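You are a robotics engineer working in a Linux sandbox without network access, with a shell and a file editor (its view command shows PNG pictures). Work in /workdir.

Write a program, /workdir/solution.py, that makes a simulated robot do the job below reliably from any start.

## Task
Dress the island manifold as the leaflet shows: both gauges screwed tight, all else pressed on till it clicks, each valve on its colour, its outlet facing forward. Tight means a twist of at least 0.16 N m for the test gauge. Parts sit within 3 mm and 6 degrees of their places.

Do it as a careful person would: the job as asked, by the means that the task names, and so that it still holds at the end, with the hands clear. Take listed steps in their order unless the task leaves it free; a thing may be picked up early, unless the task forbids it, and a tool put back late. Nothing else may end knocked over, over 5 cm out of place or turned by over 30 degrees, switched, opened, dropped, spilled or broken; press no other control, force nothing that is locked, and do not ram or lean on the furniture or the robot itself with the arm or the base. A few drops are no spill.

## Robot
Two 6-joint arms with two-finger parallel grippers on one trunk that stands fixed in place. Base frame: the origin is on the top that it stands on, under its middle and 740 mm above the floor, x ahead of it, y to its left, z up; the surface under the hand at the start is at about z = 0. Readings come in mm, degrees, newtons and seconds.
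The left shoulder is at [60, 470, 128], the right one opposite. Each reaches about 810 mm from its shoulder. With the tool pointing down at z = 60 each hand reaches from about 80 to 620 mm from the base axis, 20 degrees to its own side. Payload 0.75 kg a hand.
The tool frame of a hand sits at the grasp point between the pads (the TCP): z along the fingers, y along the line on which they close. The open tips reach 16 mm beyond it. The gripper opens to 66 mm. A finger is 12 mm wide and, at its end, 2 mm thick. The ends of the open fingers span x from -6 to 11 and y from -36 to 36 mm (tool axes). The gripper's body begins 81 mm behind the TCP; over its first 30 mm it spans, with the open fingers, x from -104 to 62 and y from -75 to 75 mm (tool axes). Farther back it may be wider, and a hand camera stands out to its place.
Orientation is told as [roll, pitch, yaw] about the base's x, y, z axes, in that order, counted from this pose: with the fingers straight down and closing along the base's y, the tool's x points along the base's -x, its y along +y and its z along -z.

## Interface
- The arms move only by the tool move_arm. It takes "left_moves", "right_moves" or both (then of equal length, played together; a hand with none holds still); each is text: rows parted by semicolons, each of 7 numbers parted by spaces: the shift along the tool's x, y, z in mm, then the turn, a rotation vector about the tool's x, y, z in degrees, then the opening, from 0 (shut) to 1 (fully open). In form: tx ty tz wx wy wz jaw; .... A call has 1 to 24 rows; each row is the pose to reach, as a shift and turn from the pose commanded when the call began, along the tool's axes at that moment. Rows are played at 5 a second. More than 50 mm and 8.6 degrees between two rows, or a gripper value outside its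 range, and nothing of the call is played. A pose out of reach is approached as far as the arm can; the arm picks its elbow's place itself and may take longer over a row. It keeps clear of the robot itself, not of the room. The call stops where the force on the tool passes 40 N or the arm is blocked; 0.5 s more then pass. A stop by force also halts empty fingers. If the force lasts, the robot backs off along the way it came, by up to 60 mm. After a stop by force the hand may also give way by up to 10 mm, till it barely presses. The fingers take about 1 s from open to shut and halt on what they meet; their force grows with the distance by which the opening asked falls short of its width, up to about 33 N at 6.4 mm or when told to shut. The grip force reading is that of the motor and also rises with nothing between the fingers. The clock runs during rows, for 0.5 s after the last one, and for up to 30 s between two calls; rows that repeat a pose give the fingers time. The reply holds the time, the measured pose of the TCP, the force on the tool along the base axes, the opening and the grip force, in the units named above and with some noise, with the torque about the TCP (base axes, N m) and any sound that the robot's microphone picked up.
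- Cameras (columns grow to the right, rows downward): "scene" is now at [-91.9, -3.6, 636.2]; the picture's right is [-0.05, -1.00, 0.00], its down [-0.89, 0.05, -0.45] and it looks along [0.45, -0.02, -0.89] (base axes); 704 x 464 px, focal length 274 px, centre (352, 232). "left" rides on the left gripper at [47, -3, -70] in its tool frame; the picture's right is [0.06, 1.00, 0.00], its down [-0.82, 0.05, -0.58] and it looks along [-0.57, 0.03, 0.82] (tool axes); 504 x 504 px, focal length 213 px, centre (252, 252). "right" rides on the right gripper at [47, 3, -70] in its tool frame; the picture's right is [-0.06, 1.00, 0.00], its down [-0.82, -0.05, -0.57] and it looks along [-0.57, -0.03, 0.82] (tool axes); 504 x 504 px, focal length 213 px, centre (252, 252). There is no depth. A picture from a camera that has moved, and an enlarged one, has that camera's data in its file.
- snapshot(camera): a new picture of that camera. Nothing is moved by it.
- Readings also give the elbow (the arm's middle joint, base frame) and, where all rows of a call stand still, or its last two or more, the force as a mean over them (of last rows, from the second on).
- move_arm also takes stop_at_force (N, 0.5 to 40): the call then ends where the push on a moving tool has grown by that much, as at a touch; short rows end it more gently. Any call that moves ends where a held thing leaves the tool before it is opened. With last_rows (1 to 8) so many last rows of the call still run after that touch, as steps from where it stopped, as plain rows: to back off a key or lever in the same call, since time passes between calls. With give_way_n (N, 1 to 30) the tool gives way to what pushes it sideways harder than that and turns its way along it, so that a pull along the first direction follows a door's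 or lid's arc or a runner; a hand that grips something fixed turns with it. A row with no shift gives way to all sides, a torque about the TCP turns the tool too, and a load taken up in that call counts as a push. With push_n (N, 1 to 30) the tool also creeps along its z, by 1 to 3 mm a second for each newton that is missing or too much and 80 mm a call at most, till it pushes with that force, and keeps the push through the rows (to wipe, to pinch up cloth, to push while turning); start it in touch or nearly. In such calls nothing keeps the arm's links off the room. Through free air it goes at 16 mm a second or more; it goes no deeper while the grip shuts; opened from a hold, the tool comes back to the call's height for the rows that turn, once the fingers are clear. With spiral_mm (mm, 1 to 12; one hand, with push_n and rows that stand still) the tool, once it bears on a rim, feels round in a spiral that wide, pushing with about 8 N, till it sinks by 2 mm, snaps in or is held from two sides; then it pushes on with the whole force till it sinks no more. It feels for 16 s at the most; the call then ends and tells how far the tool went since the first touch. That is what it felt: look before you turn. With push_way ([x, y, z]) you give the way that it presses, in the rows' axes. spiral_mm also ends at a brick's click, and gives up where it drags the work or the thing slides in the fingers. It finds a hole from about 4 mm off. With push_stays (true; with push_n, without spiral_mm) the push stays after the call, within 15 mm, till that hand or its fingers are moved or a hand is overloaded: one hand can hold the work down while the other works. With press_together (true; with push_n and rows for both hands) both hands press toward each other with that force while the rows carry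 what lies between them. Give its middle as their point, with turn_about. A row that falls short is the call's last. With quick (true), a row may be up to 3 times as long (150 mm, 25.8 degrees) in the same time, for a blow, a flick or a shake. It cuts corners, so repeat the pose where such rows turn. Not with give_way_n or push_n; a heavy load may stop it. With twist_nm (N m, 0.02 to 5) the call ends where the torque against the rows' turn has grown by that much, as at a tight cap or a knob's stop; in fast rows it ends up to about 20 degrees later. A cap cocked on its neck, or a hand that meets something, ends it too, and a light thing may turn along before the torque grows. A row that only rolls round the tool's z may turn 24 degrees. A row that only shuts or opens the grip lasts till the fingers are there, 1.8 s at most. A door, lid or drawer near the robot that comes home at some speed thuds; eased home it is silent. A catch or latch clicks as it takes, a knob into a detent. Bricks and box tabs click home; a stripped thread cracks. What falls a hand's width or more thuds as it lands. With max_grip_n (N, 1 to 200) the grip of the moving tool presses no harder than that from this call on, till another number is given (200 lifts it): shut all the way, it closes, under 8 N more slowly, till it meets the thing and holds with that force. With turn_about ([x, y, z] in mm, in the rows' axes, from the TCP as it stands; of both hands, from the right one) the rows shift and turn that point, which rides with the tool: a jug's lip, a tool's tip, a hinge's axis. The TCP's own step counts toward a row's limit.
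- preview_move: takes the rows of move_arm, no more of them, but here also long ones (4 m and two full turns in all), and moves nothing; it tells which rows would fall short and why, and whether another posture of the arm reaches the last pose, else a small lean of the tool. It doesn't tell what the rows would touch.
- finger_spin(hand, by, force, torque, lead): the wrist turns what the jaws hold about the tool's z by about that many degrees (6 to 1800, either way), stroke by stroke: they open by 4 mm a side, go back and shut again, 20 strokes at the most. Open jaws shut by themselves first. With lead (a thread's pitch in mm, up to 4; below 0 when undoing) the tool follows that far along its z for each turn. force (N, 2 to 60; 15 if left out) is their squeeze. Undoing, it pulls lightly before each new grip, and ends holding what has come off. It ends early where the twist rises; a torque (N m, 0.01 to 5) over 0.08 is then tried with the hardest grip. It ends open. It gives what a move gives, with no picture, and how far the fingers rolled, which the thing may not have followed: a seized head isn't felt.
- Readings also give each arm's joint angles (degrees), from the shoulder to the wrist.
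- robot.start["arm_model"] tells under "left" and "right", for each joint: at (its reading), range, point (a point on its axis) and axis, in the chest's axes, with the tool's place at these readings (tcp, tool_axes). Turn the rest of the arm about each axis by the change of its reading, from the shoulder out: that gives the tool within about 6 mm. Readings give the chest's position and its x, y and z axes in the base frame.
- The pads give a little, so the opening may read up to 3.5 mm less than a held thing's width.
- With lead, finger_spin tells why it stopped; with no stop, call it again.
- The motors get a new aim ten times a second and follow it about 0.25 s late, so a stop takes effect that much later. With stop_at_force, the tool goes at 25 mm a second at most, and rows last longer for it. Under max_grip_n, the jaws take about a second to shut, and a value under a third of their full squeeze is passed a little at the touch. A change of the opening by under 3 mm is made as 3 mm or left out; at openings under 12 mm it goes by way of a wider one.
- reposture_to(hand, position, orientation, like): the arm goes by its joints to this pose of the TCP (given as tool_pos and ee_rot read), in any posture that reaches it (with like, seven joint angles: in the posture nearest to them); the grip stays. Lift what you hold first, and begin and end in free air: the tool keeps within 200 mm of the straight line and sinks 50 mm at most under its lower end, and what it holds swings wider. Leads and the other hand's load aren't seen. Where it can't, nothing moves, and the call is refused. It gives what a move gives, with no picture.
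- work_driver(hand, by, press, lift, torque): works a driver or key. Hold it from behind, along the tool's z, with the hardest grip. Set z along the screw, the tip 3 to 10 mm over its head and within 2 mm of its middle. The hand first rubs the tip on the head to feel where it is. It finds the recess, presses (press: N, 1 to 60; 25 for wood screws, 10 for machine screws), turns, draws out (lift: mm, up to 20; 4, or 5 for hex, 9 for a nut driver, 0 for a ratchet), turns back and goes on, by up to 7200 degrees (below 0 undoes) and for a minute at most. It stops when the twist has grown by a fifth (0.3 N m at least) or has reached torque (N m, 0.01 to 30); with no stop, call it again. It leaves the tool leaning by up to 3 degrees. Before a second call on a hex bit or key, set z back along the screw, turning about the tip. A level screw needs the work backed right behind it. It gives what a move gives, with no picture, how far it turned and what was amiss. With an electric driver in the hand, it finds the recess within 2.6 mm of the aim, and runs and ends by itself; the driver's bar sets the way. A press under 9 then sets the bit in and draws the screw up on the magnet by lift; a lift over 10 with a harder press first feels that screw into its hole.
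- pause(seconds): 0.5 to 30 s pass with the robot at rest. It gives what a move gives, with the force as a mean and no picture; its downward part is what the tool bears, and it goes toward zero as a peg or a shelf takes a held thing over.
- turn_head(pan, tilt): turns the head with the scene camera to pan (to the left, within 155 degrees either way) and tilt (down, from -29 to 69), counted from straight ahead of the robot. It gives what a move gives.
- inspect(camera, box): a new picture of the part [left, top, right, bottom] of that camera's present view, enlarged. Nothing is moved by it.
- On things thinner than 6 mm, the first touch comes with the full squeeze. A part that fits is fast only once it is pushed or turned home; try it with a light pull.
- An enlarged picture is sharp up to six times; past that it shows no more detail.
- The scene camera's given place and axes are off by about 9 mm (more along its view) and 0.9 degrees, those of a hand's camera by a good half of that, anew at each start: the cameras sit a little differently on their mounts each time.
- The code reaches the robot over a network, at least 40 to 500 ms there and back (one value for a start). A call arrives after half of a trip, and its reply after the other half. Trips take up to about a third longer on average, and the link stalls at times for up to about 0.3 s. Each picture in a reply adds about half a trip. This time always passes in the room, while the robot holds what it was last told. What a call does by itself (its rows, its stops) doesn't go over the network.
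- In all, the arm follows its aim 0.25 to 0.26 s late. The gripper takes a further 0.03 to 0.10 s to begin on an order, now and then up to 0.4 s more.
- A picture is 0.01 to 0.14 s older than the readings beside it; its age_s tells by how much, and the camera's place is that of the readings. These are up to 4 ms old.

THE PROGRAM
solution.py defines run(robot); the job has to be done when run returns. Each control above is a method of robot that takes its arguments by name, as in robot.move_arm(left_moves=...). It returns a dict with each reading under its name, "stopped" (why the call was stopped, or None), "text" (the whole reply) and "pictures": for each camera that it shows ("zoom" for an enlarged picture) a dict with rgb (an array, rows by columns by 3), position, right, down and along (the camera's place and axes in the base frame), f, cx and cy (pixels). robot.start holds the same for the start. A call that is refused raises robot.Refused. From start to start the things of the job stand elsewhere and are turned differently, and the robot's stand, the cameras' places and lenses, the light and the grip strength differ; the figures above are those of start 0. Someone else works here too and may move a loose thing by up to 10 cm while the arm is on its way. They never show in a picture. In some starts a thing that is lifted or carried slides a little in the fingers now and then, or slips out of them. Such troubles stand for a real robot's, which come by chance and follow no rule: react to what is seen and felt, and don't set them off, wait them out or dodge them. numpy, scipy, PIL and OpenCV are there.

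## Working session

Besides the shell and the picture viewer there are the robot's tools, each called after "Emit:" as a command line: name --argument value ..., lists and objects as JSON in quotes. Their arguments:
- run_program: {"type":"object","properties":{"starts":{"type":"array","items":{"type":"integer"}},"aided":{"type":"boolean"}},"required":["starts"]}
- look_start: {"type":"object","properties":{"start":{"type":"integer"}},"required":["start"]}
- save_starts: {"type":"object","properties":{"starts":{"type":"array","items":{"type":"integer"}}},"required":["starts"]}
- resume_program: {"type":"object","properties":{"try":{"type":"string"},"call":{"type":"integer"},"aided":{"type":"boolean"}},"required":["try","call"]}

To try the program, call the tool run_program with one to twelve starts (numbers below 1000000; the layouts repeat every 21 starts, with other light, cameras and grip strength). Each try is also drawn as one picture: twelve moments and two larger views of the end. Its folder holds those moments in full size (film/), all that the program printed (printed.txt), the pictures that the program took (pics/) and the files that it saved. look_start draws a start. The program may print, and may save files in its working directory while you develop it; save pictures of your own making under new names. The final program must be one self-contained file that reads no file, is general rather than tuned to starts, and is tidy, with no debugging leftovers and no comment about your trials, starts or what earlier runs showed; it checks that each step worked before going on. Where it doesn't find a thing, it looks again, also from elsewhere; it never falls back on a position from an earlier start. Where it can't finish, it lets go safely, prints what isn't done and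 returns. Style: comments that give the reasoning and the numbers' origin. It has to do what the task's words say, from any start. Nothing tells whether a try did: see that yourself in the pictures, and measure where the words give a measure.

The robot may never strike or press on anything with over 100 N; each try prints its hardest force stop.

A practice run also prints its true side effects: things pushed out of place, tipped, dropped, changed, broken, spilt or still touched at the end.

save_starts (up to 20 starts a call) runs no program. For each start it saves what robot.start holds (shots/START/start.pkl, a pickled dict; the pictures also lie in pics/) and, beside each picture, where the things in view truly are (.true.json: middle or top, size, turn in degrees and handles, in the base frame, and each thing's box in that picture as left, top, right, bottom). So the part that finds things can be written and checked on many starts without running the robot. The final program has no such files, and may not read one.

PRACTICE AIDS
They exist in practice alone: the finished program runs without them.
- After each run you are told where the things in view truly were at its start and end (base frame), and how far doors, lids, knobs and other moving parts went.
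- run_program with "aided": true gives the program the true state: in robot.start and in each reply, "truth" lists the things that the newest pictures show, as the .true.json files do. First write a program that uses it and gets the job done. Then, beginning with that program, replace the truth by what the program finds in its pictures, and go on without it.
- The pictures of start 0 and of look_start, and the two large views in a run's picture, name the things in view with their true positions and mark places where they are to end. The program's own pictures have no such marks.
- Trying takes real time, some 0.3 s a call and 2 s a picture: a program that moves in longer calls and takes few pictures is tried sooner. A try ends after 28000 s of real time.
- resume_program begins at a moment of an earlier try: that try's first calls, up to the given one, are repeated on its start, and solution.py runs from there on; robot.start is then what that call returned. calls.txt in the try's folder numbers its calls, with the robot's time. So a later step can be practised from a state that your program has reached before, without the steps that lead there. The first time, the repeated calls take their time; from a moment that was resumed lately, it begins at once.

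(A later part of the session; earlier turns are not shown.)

```bash
cd /workdir; cat src/c_things.py src/e_body.py
```

```text
# --------------------------------------------------------------------------------------------------
# The things of the job. All sizes are measured from close pictures.
# A part's frame: the origin is in its mouth, z runs along its axis, x along a valve's outlet.
# The manifold's frame: the origin is under the board's middle, x points away from the outlets' side.
# --------------------------------------------------------------------------------------------------

FRONT, BACK, TUBE_Z, BOARD_TOP = -42, 42, 45.7, 18
ELBOW_Y, NIPPLE_Y, STUB_Y = 150, 90, (25, -35, -95, -155)
ELBOW_TOP, NIPPLE_TOP, STUB_TOP = 89.6, 78.8, 87.4


def manifold_shape():
    shape = Shape(3).box(SAME, (-89, 89), (-200, 200), (0, BOARD_TOP), BOARD)
    for label in ((124.8, 174.9), (-115.1, 15)):
        shape.box(SAME, (-86.7, -69.5), label, (BOARD_TOP, BOARD_TOP + 0.2), WHITE)
    for x, ring, sleeves in ((FRONT, BLUE, (None, BLUE, GREEN, WHITE)), (BACK, RED, (None, RED, YELLOW, None))):
        tube = shift(x, 0, TUBE_Z) @ rot_x(-90)
        shape.turned(tube, (0, -182.4), COPPER, (15.2, -182.4), COPPER, (15.2, -173.3), COPPER, (13.9, -173.3), COPPER,
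                     (13.9, 134), BRASS, (16.2, 134), BRASS, (16.2, 175.3), BRASS, (0, 175.3))
        for y in (119.5, -125.2):                                   # clamps on their rails
            shape.box(shift(x, y), (-24, 24), (-8, 8), (BOARD_TOP, BOARD_TOP + 10), OTHER)
            shape.turned(tube, (13.9, y - 6.5), STEEL, (15.2, y - 6.5), STEEL, (15.2, y + 6.5), STEEL, (13.9, y + 6.5))
        shape.turned(shift(x, ELBOW_Y), (16, TUBE_Z), BRASS, (16, 61.7), BRASS, (17.1, 62.7), BRASS, (17.1, 86.7), BRASS,
                     (15, 86.7), ring, (15, ELBOW_TOP), ring, (11.3, ELBOW_TOP), ring, (0, 77.6))
        shape.hexagon(shift(x, NIPPLE_Y), 21.7, 55.7, 65.5, BRASS)
        shape.turned(shift(x, NIPPLE_Y), (7.8, 65.5), BRASS, (7.8, 77.3), BRASS, (4, NIPPLE_TOP), OTHER, (0, NIPPLE_TOP))
        for y, colour in zip(STUB_Y, sleeves):
            shape.turned(shift(x, y), (10.5, TUBE_Z), colour or COPPER, (10.5, 63.8), COPPER, (11.5, 63.8), COPPER, (11.5, 65.3),
                         COPPER, (7.6, 65.3), COPPER, (7.6, 86.6), COPPER, (6.8, STUB_TOP), COPPER, (6.05, STUB_TOP), BLACK,
                         (0, STUB_TOP))
            if colour:
                shape.turned(tube, (14.7, y - 16.4), colour, (14.7, y + 16.4))
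                shape.box(shift(x, y, TUBE_Z), (-15, -14.8), (-17, 17), (-5.5, 5.5), WHITE)
    return shape.done()


MANIFOLD = manifold_shape()
MANIFOLD_SOLIDS = [box_solid(SAME, (-89, 89), (-200, 200), (0, BOARD_TOP))] + [
    solid for x in (FRONT, BACK) for solid in (
        Solid(shift(x, 0, TUBE_Z) @ rot_x(-90), -183, 176, 16.2), Solid(shift(x, ELBOW_Y), TUBE_Z, ELBOW_TOP, 17.1),
        Solid(shift(x, NIPPLE_Y), TUBE_Z, NIPPLE_TOP, 11), *(Solid(shift(x, y), TUBE_Z, STUB_TOP, 9) for y in STUB_Y))]

# The leaflet leans on a stand; its frame is under the middle of the sheet's foot.
LEAFLET_SHEET = shift(z=3) @ rot_y(30)
LEAFLET = Shape(6).box(LEAFLET_SHEET, (0, 2), (-210, 210), (0, 302), WHITE).done()
LEAFLET_SOLIDS = [box_solid(LEAFLET_SHEET, (-3, 110), (-213, 213), (-3, 305))]

# The pipes stand in a wooden block; its frame is midway between them, y along their line.
PIPE_PITCH, PIPE_FOOT, BLOCK_TOP = 56, 6, 35
BLOCK = Shape(3).box(SAME, (-20, 20), (-50, 50), (0, BLOCK_TOP), BOARD)
for y in (-PIPE_PITCH / 2, PIPE_PITCH / 2):
    BLOCK.turned(shift(0, y, BLOCK_TOP + 0.1), (11.6, 0), BLACK, (0, 0))
BLOCK.done()
BLOCK_SOLID = box_solid(SAME, (-21, 21), (-51, 51), (0, BLOCK_TOP + 1))


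def push_fitting(collar, radius):
    """The profile that valves, arresters and the cap begin with: a socket and its release collar."""
    return (0, 12), collar, (8.2, 1), collar, (radius, 0), collar, (radius, 4.4), BRASS, (13.5, 4.4)


OUTLET = shift(z=35.8) @ rot_y(90)


def valve_shape(colour):
    return (Shape(1.2).turned(SAME, *push_fitting(colour, 12.6), BRASS, (13.5, 7.1), colour, (13.9, 7.1), colour, (13.9, 19.1),
                              BRASS, (13.5, 19.1), BRASS, (13.5, 20.2), BRASS, (11.2, 26), BRASS, (10, 26), BRASS, (10, 45.6))
            .hexagon(SAME, 20, 45.6, 51.8, BRASS).turned(SAME, (3.8, 51.8), STEEL, (3.8, 62.5), STEEL, (2.8, 63.7), STEEL, (0, 63.7))
            .turned(OUTLET, (6.2, 7), BRASS, (6.2, 18.1)).hexagon(OUTLET, 15.5, 18.1, 26.8, STEEL).done())


def turned_shape(spacing, *profile):
    return Shape(spacing).turned(SAME, *profile).done()


def lying(height, middle, tilt, roll=0):
    """The pose of a part that lies on its side along x, with the point middle of its axis at that height."""
    return shift(z=height) @ rot_y(tilt) @ rot_z(roll) @ shift(z=-middle)


class Kind:
    """A kind of part.

    marks: the materials by which it is spotted. body: (from, to, radius) of cylinders that enclose it.
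    rests: the ways it can rest on the bench, the usual ones (so many as usual) first.
    holds: heights on its axis where the pads may take it, best first; the first so many as fits serve to fit it."""

    def __init__(self, name, shape, marks, body, rests, usual, holds, fits, outlet=()):
        self.name, self.shape, self.marks, self.body = name, shape, marks, body
        self.rests, self.usual, self.holds, self.fits, self.outlet = rests, usual, holds, fits, outlet
        self.length, self.radius = body[-1][1], max(radius for _, _, radius in body)
        self.middle = shift(z=self.length / 2)
        self.solids = [Solid(SAME, *piece) for piece in body] + [Solid(OUTLET, *piece) for piece in outlet]
        self.balls = np.concatenate([solid.balls() for solid in self.solids])

    def radius_between(self, low, high):
        return max([radius for start, end, radius in self.body if start < high and end > low], default=0)


def valve(name, colour):
    # On its side it leans on its outlet, to the left or to the right.
    rests = [lying(12.4, 33, 93, 83), lying(12.4, 33, 93, -83), SAME, lying(12.4, 33, 93, 180)]
    return Kind(f"{name} valve", valve_shape(colour), (colour, BRASS) if colour == YELLOW else (colour,),
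                [(0, 21, 13.9), (21, 52, 11), (52, 63.7, 3.8)], rests, 3, (13, 17, 45), 3, [(0, 18, 6.2), (18, 26.8, 8.9)])


def handwheel(name, colour):
    shape = turned_shape(1.2, (0, 6), OTHER, (3.5, 0), colour, (8, 0), colour, (8, 7.5), colour, (16.9, 7.5), colour, (16.9, 16.2),
                         colour, (14.8, 18.7), colour, (5.45, 18.7), STEEL, (5.45, 19), STEEL, (0, 19))
    return Kind(f"{name} handwheel", shape, (colour,), [(0, 7.5, 8), (7.5, 19, 16.9)],
                [SAME, shift(z=19) @ rot_x(180), lying(12, 10, 40), lying(16.9, 12, 90)], 1, (12, 6.5), 1)


def pipe(name, colour):
    shape = turned_shape(2, (0, 0), BLACK, (8, 0), colour, (11.1, 0), colour, (11.1, 109.2), colour, (10.3, 110), colour,
                         (8, 110), BLACK, (0, 110))
    return Kind(f"{name} pipe", shape, (colour,), [(0, 110, 11.1)], [shift(z=PIPE_FOOT), lying(11.1, 55, 90)], 1, (75, 45), 1)


GAUGE = Kind("gauge", turned_shape(
    1.8, (0, 8), OTHER, (7, 0.8), BRASS, (14.5, 0.8), BRASS, (14.5, 17), BRASS, (5.5, 22), BRASS, (5.5, 27.4), BLACK, (24.9, 27.4),
    BLACK, (24.9, 43.3), STEEL, (25.5, 43.3), STEEL, (25.5, 47), STEEL, (23.2, 49.4), STEEL, (22.8, 48.8), WHITE, (2.2, 48.8),
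    BLACK, (0, 48.8)),
    (WHITE, BRASS), [(0, 27, 14.5), (27, 50, 25.5)],
    [SAME, lying(25.5, 25, 90), lying(22.3, 25, 68), shift(z=50) @ rot_x(180)], 1, (36, 12), 1)
ARRESTER = Kind("arrester", turned_shape(
    1.5, *push_fitting(WHITE, 13), BRASS, (13.5, 20.5), BRASS, (11.4, 27.5), BRASS, (12.2, 27.5), BRASS, (12.2, 32.3), BRASS,
    (11.4, 32.3), COPPER, (11.4, 48.3), WHITE, (11.4, 66.8), BLUE, (11.4, 71.5), WHITE, (11.4, 74.9), COPPER, (11.4, 86.1), COPPER,
    (8.6, 92), COPPER, (0, 93)),
    (WHITE, COPPER), [(0, 21, 13.5), (21, 93, 11.4)], [lying(12.5, 46.5, 92), SAME], 2, (63, 38, 12), 2)
CAP = Kind("cap", turned_shape(
    1.2, (0, 12), WHITE, (8.2, 1), WHITE, (13.1, 0.6), WHITE, (13.15, 4), BRASS, (13.3, 19.5), BRASS, (11, 27), BRASS, (10.5, 29.7),
    BRASS, (0, 29.7)),
    (BRASS,), [(0, 21, 13.5), (21, 30, 11.2)], [SAME, lying(13.5, 15, 90), shift(z=30) @ rot_x(180)], 1, (14, 19), 2)
BLUE_PIPE, RED_PIPE = pipe("blue", BLUE), pipe("red", RED)
BLUE_WHEEL, RED_WHEEL = handwheel("blue", BLUE), handwheel("red", RED)


class Seat:
    """A place on the manifold. pose: the part's when it is home; depth: how far it travels from the rim to there."""

    def __init__(self, kind, x, y, home, rim, on=None):
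        self.kind, self.pose, self.depth, self.on = kind, shift(x, y, home) @ rot_z(180), rim - home, on
        self.name = f"{'front' if x == FRONT else 'back'} {kind.name}" + (f" on the {on.kind.name}" if on else "")


VALVE_SEATS = [Seat(valve(name, colour), x, STUB_Y[stub], 66, STUB_TOP) for name, colour, x, stub in (
    ("red", RED, BACK, 1), ("yellow", YELLOW, BACK, 2), ("blue", BLUE, FRONT, 1), ("green", GREEN, FRONT, 2), ("white", WHITE, FRONT, 3))]
# The leaflet's steps in their order. Within a step the back row goes first, so that no hand has to reach over a new part.
STEPS = [[Seat(GAUGE, BACK, NIPPLE_Y, 66, NIPPLE_TOP), Seat(GAUGE, FRONT, NIPPLE_Y, 66, NIPPLE_TOP)],
         [Seat(RED_PIPE, BACK, ELBOW_Y, 66, ELBOW_TOP), Seat(BLUE_PIPE, FRONT, ELBOW_Y, 66, ELBOW_TOP)],
         [Seat(CAP, BACK, STUB_Y[3], 66, STUB_TOP), *(Seat(ARRESTER, x, STUB_Y[0], 66, STUB_TOP) for x in (BACK, FRONT))],
         VALVE_SEATS,
         [Seat(RED_WHEEL if seat.pose[0, 3] == BACK else BLUE_WHEEL, *seat.pose[:2, 3], 118.5, 129.7, seat) for seat in VALVE_SEATS]]
SEATS = [seat for step in STEPS for seat in step]
KINDS = list(dict.fromkeys(seat.kind for seat in SEATS))
# --------------------------------------------------------------------------------------------------
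# The robot's body: kinematics, and the room that it takes up.
# --------------------------------------------------------------------------------------------------

# Six joints with a ball wrist. The link lengths are those of robot.start["arm_model"].
SHOULDERS = {"left": (60, 470, 128), "right": (60, -470, 128)}
UPPER_ARM, FOREARM, HAND = (60, 0, 300), 300, 200
FULL_GAP = 66
PAD = shift(3, 0, 7)        # where the pads hold best, in tool axes: the tips then clear the bench beside a lying valve
# The range that plans may use: inside the joints' own, short of a straight elbow (11) and a straight wrist (0).
JOINT_LOW, JOINT_HIGH = np.array([-150, -70, 30, -110, 14, -168]), np.array([150, 66, 168, 110, 120, 168])


def arm_links(shoulder, joints):
    """The frames of upper arm, forearm and tool."""
    q = np.moveaxis(joints, -1, 0)
    upper = shoulder @ rot_z(q[0]) @ rot_y(q[1])
    fore = upper @ shift(*UPPER_ARM) @ rot_y(q[2] - 90)
    return upper, fore, fore @ shift(FOREARM) @ rot_x(q[3]) @ rot_y(q[4]) @ rot_x(q[5]) @ rot_y(90) @ shift(z=HAND)


def arm_joints(shoulder, tool):
    """The joint angles for a tool pose, elbow up and wrist bent down. Out of reach, the elbow comes out straight."""
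    wrist = inv(shoulder) @ tool @ shift(z=-HAND) @ rot_y(-90)
    x, y, z = np.moveaxis(wrist[..., :3, 3], -1, 0)
    upper, crook, far = norm(UPPER_ARM), bearing(UPPER_ARM[2], UPPER_ARM[0]), norm(wrist[..., :3, 3], axis=-1)
    at_shoulder = np.degrees(np.arccos(np.clip((upper ** 2 + far ** 2 - FOREARM ** 2) / (2 * upper * far), -1, 1)))
    at_elbow = np.degrees(np.arccos(np.clip((upper ** 2 + FOREARM ** 2 - far ** 2) / (2 * upper * FOREARM), -1, 1)))
    swing, lean, bend = bearing(x, y), 90 - crook - at_shoulder - bearing(np.hypot(x, y), z), 180 + crook - at_elbow
    rest = rot_y(90 - lean - bend) @ rot_z(-swing) @ wrist
    return np.stack([swing, lean, bend, bearing(-rest[..., 2, 0], rest[..., 1, 0]), angle_between(rest[..., :3, 0], X),
                     bearing(rest[..., 0, 2], rest[..., 0, 1])], -1)


def joint_room(joints):
    """How far the nearest joint is inside its range; below 0 outside of it."""
    room = np.minimum(joints - JOINT_LOW, JOINT_HIGH - joints)
    # Rolled inward, the second camera would meet the forearm 20 degrees before the wrist's stop.
    fold = JOINT_HIGH[4] - joints[..., 4] + 20 * np.minimum(np.cos(np.radians(joints[..., 5])), 0)
    return np.minimum(room.min(-1), fold)


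def check_reach(joints):
    if joint_room(joints).min() < -5:
        raise Trouble("a pose is out of reach")


# The gripper in tool axes, measured from pictures. A finger: z, x from, x to, thickness.
FINGER = np.array([(-56, -28, 28, 26), (-12, -8, 17, 12), (16, -1, 7, 2)])
# Its boxes, each x, y and z from and to: rail, hand camera, motor, second camera, its arm, wrist.
GRIPPER_BOXES = [((-36, 38), (-76, 76), (-97, -74)), ((38, 62), (-12, 12), (-92, -68)),
                 ((-44, 14), (-30, 30), (-135, -97)), ((-112, -60), (-26, 26), (-135, -96)),
                 ((-60, -40), (-15, 15), (-135, -115)), ((-30, 30), (-30, 30), (-235, -135))]


def finger_shape(side):
    shape = Shape(10)
    for (z0, *back), (z1, *front) in zip(FINGER, FINGER[1:]):
        low, high = (rectangle((x0, x1), sorted((0, side * thick))) for x0, x1, thick in (back, front))
        shape.prism(SAME, low, z0, z1, OTHER, high)
    return shape.box(SAME, (-26, 26), sorted((0, side * 33)), (-76, -56), OTHER).done()         # its slide


def boxes_shape(*boxes):
    shape = Shape(20)
    for box in boxes:
        shape.box(SAME, *box, OTHER)
    return shape.done()


FINGER_SHAPES = {side: finger_shape(side) for side in (-1, 1)}
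LINK_BOXES = ([((-32, 32), (-50, 50), (0, 330)), ((0, 90), (-50, 50), (270, 330))], [((0, 330), (-45, 45), (-35, 35))], GRIPPER_BOXES)
LINK_SHAPES = [boxes_shape(*boxes) for boxes in LINK_BOXES]
# What stands still on the bench: each arm's plate, turret and motor box, and the camera's mast on its foot.
MAST = shift(z=60) @ rot_y(-15)
STAND_SOLIDS = [Solid(shift(z=-100), 0, 100, 2000), Solid(SAME, 0, 65, 47), Solid(SAME, 65, 140, 38), Solid(MAST, 0, 600, 20)] + [
    solid for x, y, _ in SHOULDERS.values() for solid in (
        Solid(shift(x, y), 0, 22, 104), Solid(shift(x, y), 0, 175, 68), box_solid(shift(x, y), (-200, 0), (-55, 55), (0, 70)))]
# The robot lets no hand come closer to its own turret than this; found by driving the fingers toward it.
KEEP_OUT = [Solid(shift(x, y), 0, top, radius) for x, y, _ in SHOULDERS.values() for top, radius in ((90, 116), (165, 72))]
STAND = Shape(20).turned(SAME, (48, 0), OTHER, (48, 65), OTHER, (38, 65), OTHER, (38, 140)).turned(MAST, (18, 0), OTHER, (18, 480))
for x, y, _ in SHOULDERS.values():
    STAND.turned(shift(x, y), (104, 0), OTHER, (104, 22), OTHER, (68, 22), OTHER, (68, 175), OTHER, (0, 175))
STAND.done()


def box_balls(box, pitch):
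    """Balls (x, y, z, radius) that fill a box out to its edges."""
    radius = min(high - low for low, high in box) / 2
    middles = grid(*[np.linspace(low + radius, high - radius, int(np.ceil((high - low - 2 * radius) / pitch)) + 1)
                     for low, high in box])
    return np.c_[middles, np.full(len(middles), 1.3 * radius)]


# The arm's links and the gripper's body keep 3 mm more distance than the fingers, whose place is known best.
SPARE = [0, 0, 0, 3]
FOREARM_BALLS = np.array([(x, 0, 0, 42) for x in range(0, 301, 60)]) + SPARE
GRIPPER_BALLS = np.concatenate([box_balls(box, 30) for box in GRIPPER_BOXES]) + SPARE
FINGER_POINTS = np.array([(x, y, z, 0) for z in (16, 11, 5, -3, -12, -23, -34, -45, -56, -66)
                          for x in np.linspace(*(np.interp(z, FINGER[:, 0], FINGER[:, i]) for i in (1, 2)), 3)
                          for y in (0, np.interp(z, FINGER[:, 0], FINGER[:, 3]) + 7 * (z < -50))])


def gripper_balls(gap):
    """In tool axes, for one opening or for each of many."""
    finger = FINGER_POINTS + np.multiply.outer(gap, [(0, 0.5, 0, 0)])
    return np.concatenate([finger, finger * (1, -1, 1, 1), np.broadcast_to(GRIPPER_BALLS, np.shape(gap) + GRIPPER_BALLS.shape)], -2)


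def carry_balls(pose, balls):
    middles = carry(pose, balls[..., :3])
    return np.concatenate([middles, np.broadcast_to(balls[..., 3:], middles.shape[:-1] + (1,))], -1)


def finger_things(tool, gap):
    return [(shape, tool @ shift(y=side * gap / 2)) for side, shape in FINGER_SHAPES.items()]


def gripper_solids(tool, gap):
    """The gripper as an obstacle to the other hand; each finger is a stair of boxes."""
    solids = [box_solid(tool, *box) for box in GRIPPER_BOXES]
    for back, front in itertools.pairwise((-76, -40, -26, -12, 2, 16)):
        x0, x1, thick = (np.interp(back, FINGER[:, 0], FINGER[:, i]) for i in (1, 2, 3))
        solids += [box_solid(tool, (x0, x1), side * (gap / 2 + np.array([0, thick])), (back, front)) for side in (-1, 1)]
    return solids
```

```bash
cd /workdir; cat src/f_arm.py src/g_world.py
```

```text
# --------------------------------------------------------------------------------------------------
# An arm. It is steered in true poses: its readings and commands are off by the joints' offsets, which
# are measured on the manifold, and its commands also have to make up for sag and friction.
# --------------------------------------------------------------------------------------------------

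# All four are measured from the difference between commanded and read joint angles.
SAG_PER_M = np.array([0, 1.6, 1.8, 6, 2, 0])                # degrees per metre of the hand's lever
ELBOW_SAG_PER_M = 1.8                                       # the same, for the elbow's lever about the shoulder
FRICTION = np.array([0.1, 0.55, 0.47, 0.1, 0.25, 0.15])     # degrees by which a moving joint trails
STIFFNESS = np.array([5, 6.5, 6.5, 1.5, 1.35, 1])           # N m per degree
ROW_MM, ROW_DEGREES, ROWS = 45, 8, 24                       # just inside the limits of move_arm
# Shares of a last approach, row by row. A joint that arrives fast ends anywhere within its friction; one that creeps in
# ends at the same edge of it each time.
CREEP = np.array([0, 0.5, 0.75, 0.87, 0.93, 0.97, 1, 1])


def levers(shoulder, joints, link, point):
    """The shift of a link's point for each joint's turn, in metres per radian."""
    nudged = joints[..., None, :] + 0.01 * np.r_[np.zeros((1, 6)), np.eye(6)]
    places = (arm_links(shoulder, nudged)[link] @ shift(*point))[..., :3, 3]
    return (places[..., 1:, :] - places[..., :1, :]) / np.radians(10)


def row_text(steps, jaw):
    return ";".join(" ".join(f"{value:.3f}" for value in (*step, jaw)) for step in steps)


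class Arm:
    def __init__(self, robot, name):
        self.robot, self.name, self.shoulder = robot, name, shift(*SHOULDERS[name])
        self.side = np.sign(SHOULDERS[name][1])
        self.offsets, self.trim, self.way, self.jaw, self.clicks = np.zeros(6), np.zeros(6), np.ones(6), 1.0, 0
        self.note(robot.start)
        # Rows count from the robot's last command, so that is kept here too; age is how many calls ago it was last sure.
        self.command, self.age = self.read, np.inf
        self.mount = self.given_mount = inv(self.read) @ camera_pose(robot.start["pictures"][name])
        self.sums = 0.01 * np.eye(6, 7)                     # for learn_camera; 0.01 is (0.2 mm of noise / 2 mm to expect) squared

    def note(self, reply):
        roll, pitch, yaw = reply[f"{self.name}_ee_rot"]
        self.read = shift(*reply[f"{self.name}_tool_pos"]) @ rot_z(yaw) @ rot_y(pitch) @ rot_x(roll) @ rot_y(180)
        self.gap, self.force, self.stopped = reply[f"{self.name}_finger_gap"], reply[f"{self.name}_force"], reply.get("stopped")
        self.clicks += any(line.startswith("heard") and "snap" in line for line in reply.get("text", "").splitlines())

    def joints_at(self, tool):
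        return arm_joints(self.shoulder, tool)

    def tool_at(self, joints):
        return arm_links(self.shoulder, joints)[2]

    @property
    def joints(self):
        return self.joints_at(self.read) + self.offsets

    @property
    def tool(self):
        return self.tool_at(self.joints)

    def learn_camera(self, picture):
        """A camera's given place is off the tool's fresh reading by two fixed steps: one in the tool's axes, one in the base's."""
        terms = np.c_[self.read[:3, :3], np.eye(3)]
        self.sums += terms.T @ np.c_[terms, (camera_pose(picture) - self.read @ self.given_mount)[:3, 3]]

    def read_joints(self, picture):
        """What the joints read when the picture was taken: an arm may have crept on since its last move."""
        in_tool, in_base = np.linalg.solve(self.sums[:, :6], self.sums[:, 6]).reshape(2, 3)
        return self.joints_at(shift(*-in_base) @ camera_pose(picture) @ inv(shift(*in_tool) @ self.given_mount))

    def aim(self, joints):
        """The joint angles to command so that the arm comes to the given ones."""
        sag = (SAG_PER_M * levers(self.shoulder, joints, 2, (0, 0, -100))[..., 2]
               + ELBOW_SAG_PER_M * levers(self.shoulder, joints, 0, UPPER_ARM)[..., 2])
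        return joints - self.offsets + sag + self.trim

    def send(self, poses, **options):
        """Play commanded poses as rows. False if the robot stopped them."""
        for first in range(0, len(poses), ROWS):
            rows = poses[first:first + ROWS]
            reply = self.robot.move_arm(**{f"{self.name}_moves": row_text(to_step(inv(self.command) @ rows), self.jaw)}, **options)
            self.note(reply)
            self.command, self.age = rows[-1], self.age + 1
            if self.stopped or "out of reach" in reply["text"]:
                self.command, self.age = self.tool_at(self.aim(self.joints)), np.inf
                self.stopped = self.stopped or "out of reach"
                return False
        return True

    def insist(self, went):
        if not went:
            raise Trouble(f"the {self.name} arm was stopped: {self.stopped}")

    def sync(self):
        """The robot's command is known only roughly after a stop, and drifts over many calls: set it anew, in free air."""
        if self.age > 20:
            goal = self.tool_at(self.aim(self.joints))
            angles = Rotation.from_matrix((goal @ rot_y(180))[:3, :3]).as_euler("xyz", degrees=True)
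            swing, lean, bend, twist, pitch, roll = self.joints_at(goal).tolist()
            like = [-self.side * swing, lean, 0, bend, -self.side * twist, pitch, -self.side * roll]
            with contextlib.suppress(self.robot.Refused):
                self.note(self.robot.reposture_to(hand=self.name, position=goal[:3, 3].tolist(), orientation=angles.tolist(), like=like))
                self.command, self.age = goal, 0

    def rows_along(self, aims, step):
        """Rows that lead from the present command through the aims, straight in joint angles."""
        corners = np.r_[[self.joints_at(self.command)], aims]
        fine = np.concatenate([corners[:1]] + [np.linspace(a, b, 13)[1:] for a, b in zip(corners, corners[1:])])
        poses = self.tool_at(fine)
        hops = to_step(inv(poses[:-1]) @ poses[1:])
        effort = np.r_[0, np.cumsum(np.maximum(norm(hops[:, :3], axis=1) / step, norm(hops[:, 3:], axis=1) / ROW_DEGREES) + 1e-6)]
        stops = np.linspace(0, effort[-1], int(effort[-1]) + 2)[1:]
        return self.tool_at(np.stack([np.interp(stops, effort, angles) for angles in fine.T], -1))

    def follow(self, path, step=ROW_MM, way=None):
        """Go through true joint angles. Each joint is aimed ahead by its friction, in its last direction or in way."""
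        path = np.atleast_2d(path)
        check_reach(path)
        if way is None:
            way = np.clip(np.diff(np.r_[[self.joints], path], axis=0) / FRICTION, -1, 1)
        rows = self.rows_along(self.aim(path) + FRICTION * way, step)
        return self.send(np.r_[rows, rows[-1:]])

    def line(self, goal):
        """Joint angles along the straight line to a true pose."""
        step = to_step(inv(self.tool) @ goal)
        count = int(max(norm(step[:3]) / 20, norm(step[3:]) / 5)) + 1
        return self.joints_at(self.tool @ from_step(np.arange(1, count + 1)[:, None] / count * step))

    def slide(self, goal, step=15):
        """Go straight toward a true pose, as far as the arm reaches that way."""
        path = self.line(goal)
        path = path[np.minimum.accumulate(joint_room(path)) > -5]
        if len(path):
            self.insist(self.follow(path, step))

    def creep_to(self, joints):
        """A joint sticks within its friction, so all are backed off and come in anew from the same side."""
        check_reach(joints)
        back, there = self.aim(joints) + np.array([-(FRICTION + 0.25), FRICTION]) * self.way
        self.insist(self.send(np.r_[self.rows_along([back], 20), self.tool_at(back + CREEP[:, None] * (there - back))]))

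    def settle(self, goal, direction, tolerance, point=SAME):
        """Bring the tool's point to its place at goal, ready to go on in direction without a sideways lurch."""
        joints, behind = self.joints_at(np.array([goal, shift(*(-6 * direction)) @ goal]))
        self.way = np.where(np.abs(joints - behind) > 0.05, np.sign(joints - behind), self.way)
        if not self.trim.any():                             # the first miss is the largest: have it where it touches nothing
            self.creep_to(behind)
            self.trim = np.clip(behind - self.joints, -2.5, 2.5)
        for count in range(4):
            if count:                                       # a part of each miss is chance, so only a part is made up for
                self.trim = np.clip(self.trim + 0.6 * (joints - self.joints), -2.5, 2.5)
            self.creep_to(joints)
            miss = ((self.tool - goal) @ point)[:3, 3]
            trace("settle", count=count, miss=miss, tolerance=tolerance, trim=self.trim, turn=to_step(inv(goal) @ self.tool)[3:])
            if norm(np.cross(miss, direction)) < tolerance and abs(miss @ direction) < 2:
                break

    def advance(self, goal, step, push=0.0):
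        """Go on from a settled pose. To push down, each joint is aimed ahead by as much as that force bends it."""
        joints = self.joints_at(goal)
        check_reach(joints)
        bend = levers(self.shoulder, joints, 2, PAD[:3, 3]) @ (-push * Z) / STIFFNESS
        rows = self.rows_along([self.aim(joints) + FRICTION * self.way + bend], step)
        return self.send(np.r_[rows, rows[-1:]])

    def roll(self, angle, step, sink=0.0, **options):
        """Roll the wrist alone, and go along the tool's z by sink. Returns how far it rolled, and whether a twist stopped it."""
        count = int(np.ceil(abs(angle) / step))
        shares, command, before = np.arange(1, count + 1) / count, self.command, self.joints[5]
        went = self.send(command @ shift(z=sink * shares) @ rot_z(angle * shares), **options)
        rolled = self.joints[5] - before
        if not went and "torque" in self.stopped:
            # A stop makes the measured pose the command, which would let the hand sag: give it back what held it up.
            self.command = self.read
            self.send(np.array([command @ shift(z=sink * rolled / angle) @ rot_z(rolled)] * 2))
            return rolled, True
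        self.insist(went)
        return rolled, False

    def set_jaw(self, gap, **options):
        self.jaw = float(np.clip(gap / FULL_GAP, 0, 1))
        self.send(np.array([self.command] * 2), **options)
# --------------------------------------------------------------------------------------------------
# The world: what is known to be where, pictures of it, and ways through it.
# --------------------------------------------------------------------------------------------------

TRAVEL_ROOM = 16                                            # mm kept from everything on the way
CARRY_MM = 20                                               # a row's length with a part in hand: one that slips isn't flung
MM_PER_DEGREE = np.array([10, 10, 8, 3.5, 3.5, 2])          # the most that a joint's turn moves the hand
CHANCE = np.random.default_rng(0)


def shortest_way(nodes, free):
    """The nodes that lead from the first to the second, by an A* search that tests a stretch only when its turn comes."""
    length = norm((nodes[:, None] - nodes) * MM_PER_DEGREE, axis=2)
    ways, reached = [(0, 0, [0])], set()
    while ways:
        _, gone, way = heapq.heappop(ways)
        if way[-1] not in reached and free(*nodes[way[-2:]]):
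            if way[-1] == 1:
                return way[1:]
            reached.add(way[-1])
            for node, more in enumerate(gone + length[way[-1]] + 40):       # the halt at a corner is worth 40 mm
                heapq.heappush(ways, (more + length[node, 1], more, way + [node]))
    return None


def pointing_down(x, y, z, yaw=0.0):
    """A tool pose with the fingers straight down; at yaw 0 its camera looks along the base's x."""
    return shift(x, y, z) @ rot_z(yaw) @ rot_y(180)


class Part:
    """A loose or fitted part. While a hand holds it, grip is its pose in that hand's tool frame."""

    def __init__(self, kind, pose):
        self.kind, self.pose = kind, pose
        self.seat = self.hand = self.grip = self.width = None
        self.home = False                                   # on its seat and clicked or tight
        self.mended = 0                                     # how often it was worked on again there
        self.jolted = False                                 # it was home, but a hand may have pulled it loose since
        self.rescues = 5                                    # tries left to get it out of where it would be walled in

    @property
    def place(self):
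        return (self.pose @ self.kind.middle)[:3, 3]


class World:
    def __init__(self, robot):
        self.robot = robot
        self.arms = [Arm(robot, name) for name in SHOULDERS]
        self.manifold = self.leaflet = self.block = None
        self.parts, self.wood, self.scene_fix = [], {}, SAME
        self.lost = []                                      # places from which parts have gone that are not looked for yet
        self.phantoms = []                                  # kinds and places of sightings that a close look didn't bear out
        self.failed = []                                    # arms and tool poses with which work went wrong

    def other(self, arm):
        return self.arms[arm is self.arms[0]]

    def load(self, arm):
        return next((part for part in self.parts if part.hand is arm), None)

    @property
    def loose(self):
        return [part for part in self.parts if not part.hand and not part.seat]

    def on_seat(self, seat):
        return next((part for part in self.parts if part.seat is seat), None)

    def jolt(self, arm):
        """A hand that ran into something may have pulled loose what is close to it. A valve is pressed again through its wheel."""
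        hand, fitted = carry_balls(arm.tool[None], gripper_balls(arm.gap)), [part for part in self.parts if part.seat]
        for part in fitted:
            if clearance(hand, [solid.moved(part.pose) for solid in part.kind.solids])[0] < 10:
                next((wheel for wheel in fitted if wheel.seat.on is part.seat), part).jolted = True

    def lose(self, part):
        self.parts.remove(part)
        self.lost.append((part.hand.tool[:3, 3] if part.hand else part.place) * (1, 1, 0))

    def shunned(self, arm, tools):
        """A cost for the tool poses that are like one that failed, so that a new plan prefers another way."""
        misses = [to_step(inv(tool) @ tools).reshape(-1, 2, 3) for hand, tool in self.failed if hand is arm]
        return sum(40 * np.all(norm(miss, axis=2) < 25, 1) for miss in misses)

    def things(self, *without):
        """Shapes and poses of all that is known to stand on the bench."""
        fixed = zip((MANIFOLD, LEAFLET, BLOCK), (self.manifold, self.leaflet, self.block))
        loose = [(part.kind.shape, part.pose) for part in self.parts if not part.hand and part not in without]
        return [thing for thing in fixed if thing[1] is not None] + loose

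    def solids(self, *without):
        fixed = zip((MANIFOLD_SOLIDS, LEAFLET_SOLIDS, [BLOCK_SOLID]), (self.manifold, self.leaflet, self.block))
        loose = [(part.kind.solids, part.pose) for part in self.parts if not part.hand and part not in without]
        return STAND_SOLIDS + [solid.moved(pose) for solids, pose in [*fixed, *loose] if pose is not None for solid in solids]

    def arm_solids(self, arm):
        upper, fore, tool = arm_links(arm.shoulder, arm.joints)
        solids = [box_solid(link, *box) for link, boxes in zip((upper, fore), LINK_BOXES) for box in boxes]
        load = self.load(arm)
        return solids + gripper_solids(tool, arm.gap) + ([solid.moved(tool @ load.grip) for solid in load.kind.solids] if load else [])

    # Pictures

    def screens(self, looking=None):
        things = [(STAND, SAME)]
        for arm in self.arms:
            if arm is not looking:
                links = arm_links(arm.shoulder, arm.joints)
                things += [*zip(LINK_SHAPES, links), *finger_things(links[2], arm.gap)]
        return things

    def view(self, camera, picture, pose, screens):
        if camera not in self.wood:
            # The bench top is each camera's grey card: it fills most of the first picture.
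            plain = View(picture, pose, np.ones(3))
            pixels = plain.project(grid(range(120, 560, 10), range(-560, 570, 10), [0]))
            column, row = pixels[plain.holds(pixels)].astype(int).T
            self.wood[camera] = np.median(picture["rgb"][row, column], 0)
        return View(picture, pose, self.wood[camera], screens)

    def look(self, arm, learn=False):
        """The view from a hand; its joints and tool are those at the moment of the picture."""
        picture = self.robot.snapshot(camera=arm.name)["pictures"][arm.name]
        if learn:
            arm.learn_camera(picture)
        read = arm.read_joints(picture)
        tool = arm.tool_at(read + arm.offsets)
        view = self.view(arm.name, picture, tool @ arm.mount, self.screens(arm) + finger_things(tool, arm.gap))
        view.arm, view.read, view.tool = arm, read, tool
        return view

    def look_scene(self, point=None, half=(0, 0)):
        """The view from the head, whole or enlarged to so many mm to each side of a point and above and below it."""
        if point is None:
            picture = self.robot.snapshot(camera="scene")["pictures"]["scene"]
        else:
            whole = self.overview
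            reach = np.minimum(np.multiply(half, whole.per_mm(point)), whole.size / 2 - 1)
            middle = np.clip(whole.project(point), reach, whole.size - reach)
            box = np.r_[middle - reach, middle + reach].astype(int).tolist()
            picture = self.robot.inspect(camera="scene", box=box)["pictures"]["zoom"]
        view = self.view("scene", picture, self.scene_fix @ camera_pose(picture), self.screens())
        if point is None:
            self.overview = view
        return view

    # Ways

    def room(self, arm, joints, solids, gap, extra=np.zeros((0, 4))):
        """The clearance of forearm and hand, with extra balls in the tool frame, at each set of joint angles."""
        _, fore, tool = arm_links(arm.shoulder, joints)
        hand = gripper_balls(np.broadcast_to(gap, len(joints)))
        room = clearance(np.concatenate([carry_balls(fore, FOREARM_BALLS), carry_balls(tool, hand), carry_balls(tool, extra)], 1), solids)
        # The robot goes by its readings, not by true poses, to keep a hand off its own turret.
        near = norm(tool[:, :2, 3] - arm.shoulder[:2, 3], axis=1) < 230
        room[near] = np.minimum(room[near], clearance(carry_balls(arm.tool_at(joints[near] - arm.offsets), hand[near]), KEEP_OUT))
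        return room

    def way_room(self, arm):
        """A function that gives the arm's clearance from everything, with its load, at each set of joint angles."""
        load, solids = self.load(arm), self.solids() + self.arm_solids(self.other(arm))
        gap, extra = (arm.gap, carry_balls(load.grip, load.kind.balls)) if load else (arm.jaw * FULL_GAP, np.zeros((0, 4)))
        return lambda joints: self.room(arm, joints, solids, gap, extra)

    def route(self, arm, goal):
        """The corners of the shortest free way to goal that is straight in joint angles between them; None if there is none."""
        room, ends = self.way_room(arm), np.array([arm.joints, goal])
        end_room, end_places = room(ends), arm.tool_at(ends)[:, :3, 3]

        def free(*stretch):
            joints = np.linspace(stretch[0], stretch[-1], int(norm((stretch[-1] - stretch[0]) * MM_PER_DEGREE) / 15) + 2)
            away = norm(arm.tool_at(joints)[:, None, :3, 3] - end_places, axis=2)
            # An end may be closer to things than the way should be; then the room has to grow from there.
            return np.all(room(joints) >= np.minimum(TRAVEL_ROOM, np.min(end_room - 2 + 0.15 * away, 1)))

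        # Corners: the ends lifted, and points between them with the arm leant back, which lifts the hand and draws it in.
        lifted = arm.joints_at(shift(z=[[40], [90], [150]]) @ arm.tool_at(ends)).reshape(-1, 6)
        leant = [ends[0] + share * (goal - ends[0]) + (0, -lean, fold * lean, 0, (1 - fold) * lean / 2, 0)
                 for share in (0, 0.5, 1) for lean in (8, 18, 32) for fold in (0, 0.9)]
        # Out of a nook, chance corners round the ends may find a way where those don't.
        strewn = (ends + CHANCE.normal(size=(80, 2, 6)) * np.linspace(15, 100, 80)[:, None, None] / MM_PER_DEGREE).reshape(-1, 6)
        for corners in (np.r_[lifted, leant, [self.parking(arm)]], np.r_[lifted, leant, [self.parking(arm)], strewn]):
            nodes = np.r_[ends, corners[(joint_room(corners) > -5) & (room(corners) > min(TRAVEL_ROOM, end_room.min()))]]
            if way := shortest_way(nodes, free):
                return nodes[way]
        return None

    def travel(self, arm, goal):
        """Take the arm to these joint angles. Only one works at a time: the other is parked, unless it holds something."""
        check_reach(goal)
        other = self.other(arm)
        if not self.load(other) and not self.parked(arm, goal):
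            with contextlib.suppress(Trouble):              # this arm may be in the way of that
                self.park(other)
        corners = self.route(arm, goal)
        if corners is None:
            raise Trouble(f"the {arm.name} arm finds no free way")
        arm.trim = np.zeros(6)
        arm.sync()
        for corner in corners:                              # a call each: the arm trails its rows and would cut the corners
            arm.insist(arm.follow(corner, CARRY_MM if self.load(arm) else ROW_MM))

    def back_off(self, arm):
        """If the hand is close to things, draw it up or back along its fingers, whichever is the freer way out."""
        room = self.way_room(arm)
        now = room(arm.joints[None])[0]
        paths = [arm.line(goal) for goal in (shift(z=30) @ arm.tool, arm.tool @ shift(z=-30))[:1 if self.load(arm) else 2]]
        paths = [path for path in paths if joint_room(path).min() > -5 and room(path).min() > now - 2]
        if now < TRAVEL_ROOM and paths:
            arm.insist(arm.follow(max(paths, key=lambda path: room(path).sum()), 15))

    def parking(self, arm):
        """Beside the bench's working area and above all on it, out of the head's sight of it."""
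        return arm.joints_at(pointing_down(270, 500 * arm.side, 280))

    def parked(self, arm, joints=None):
        return np.abs((arm.joints if joints is None else joints) - self.parking(arm)).max() < 8

    def park(self, arm):
        if not self.parked(arm):
            self.travel(arm, self.parking(arm))
```

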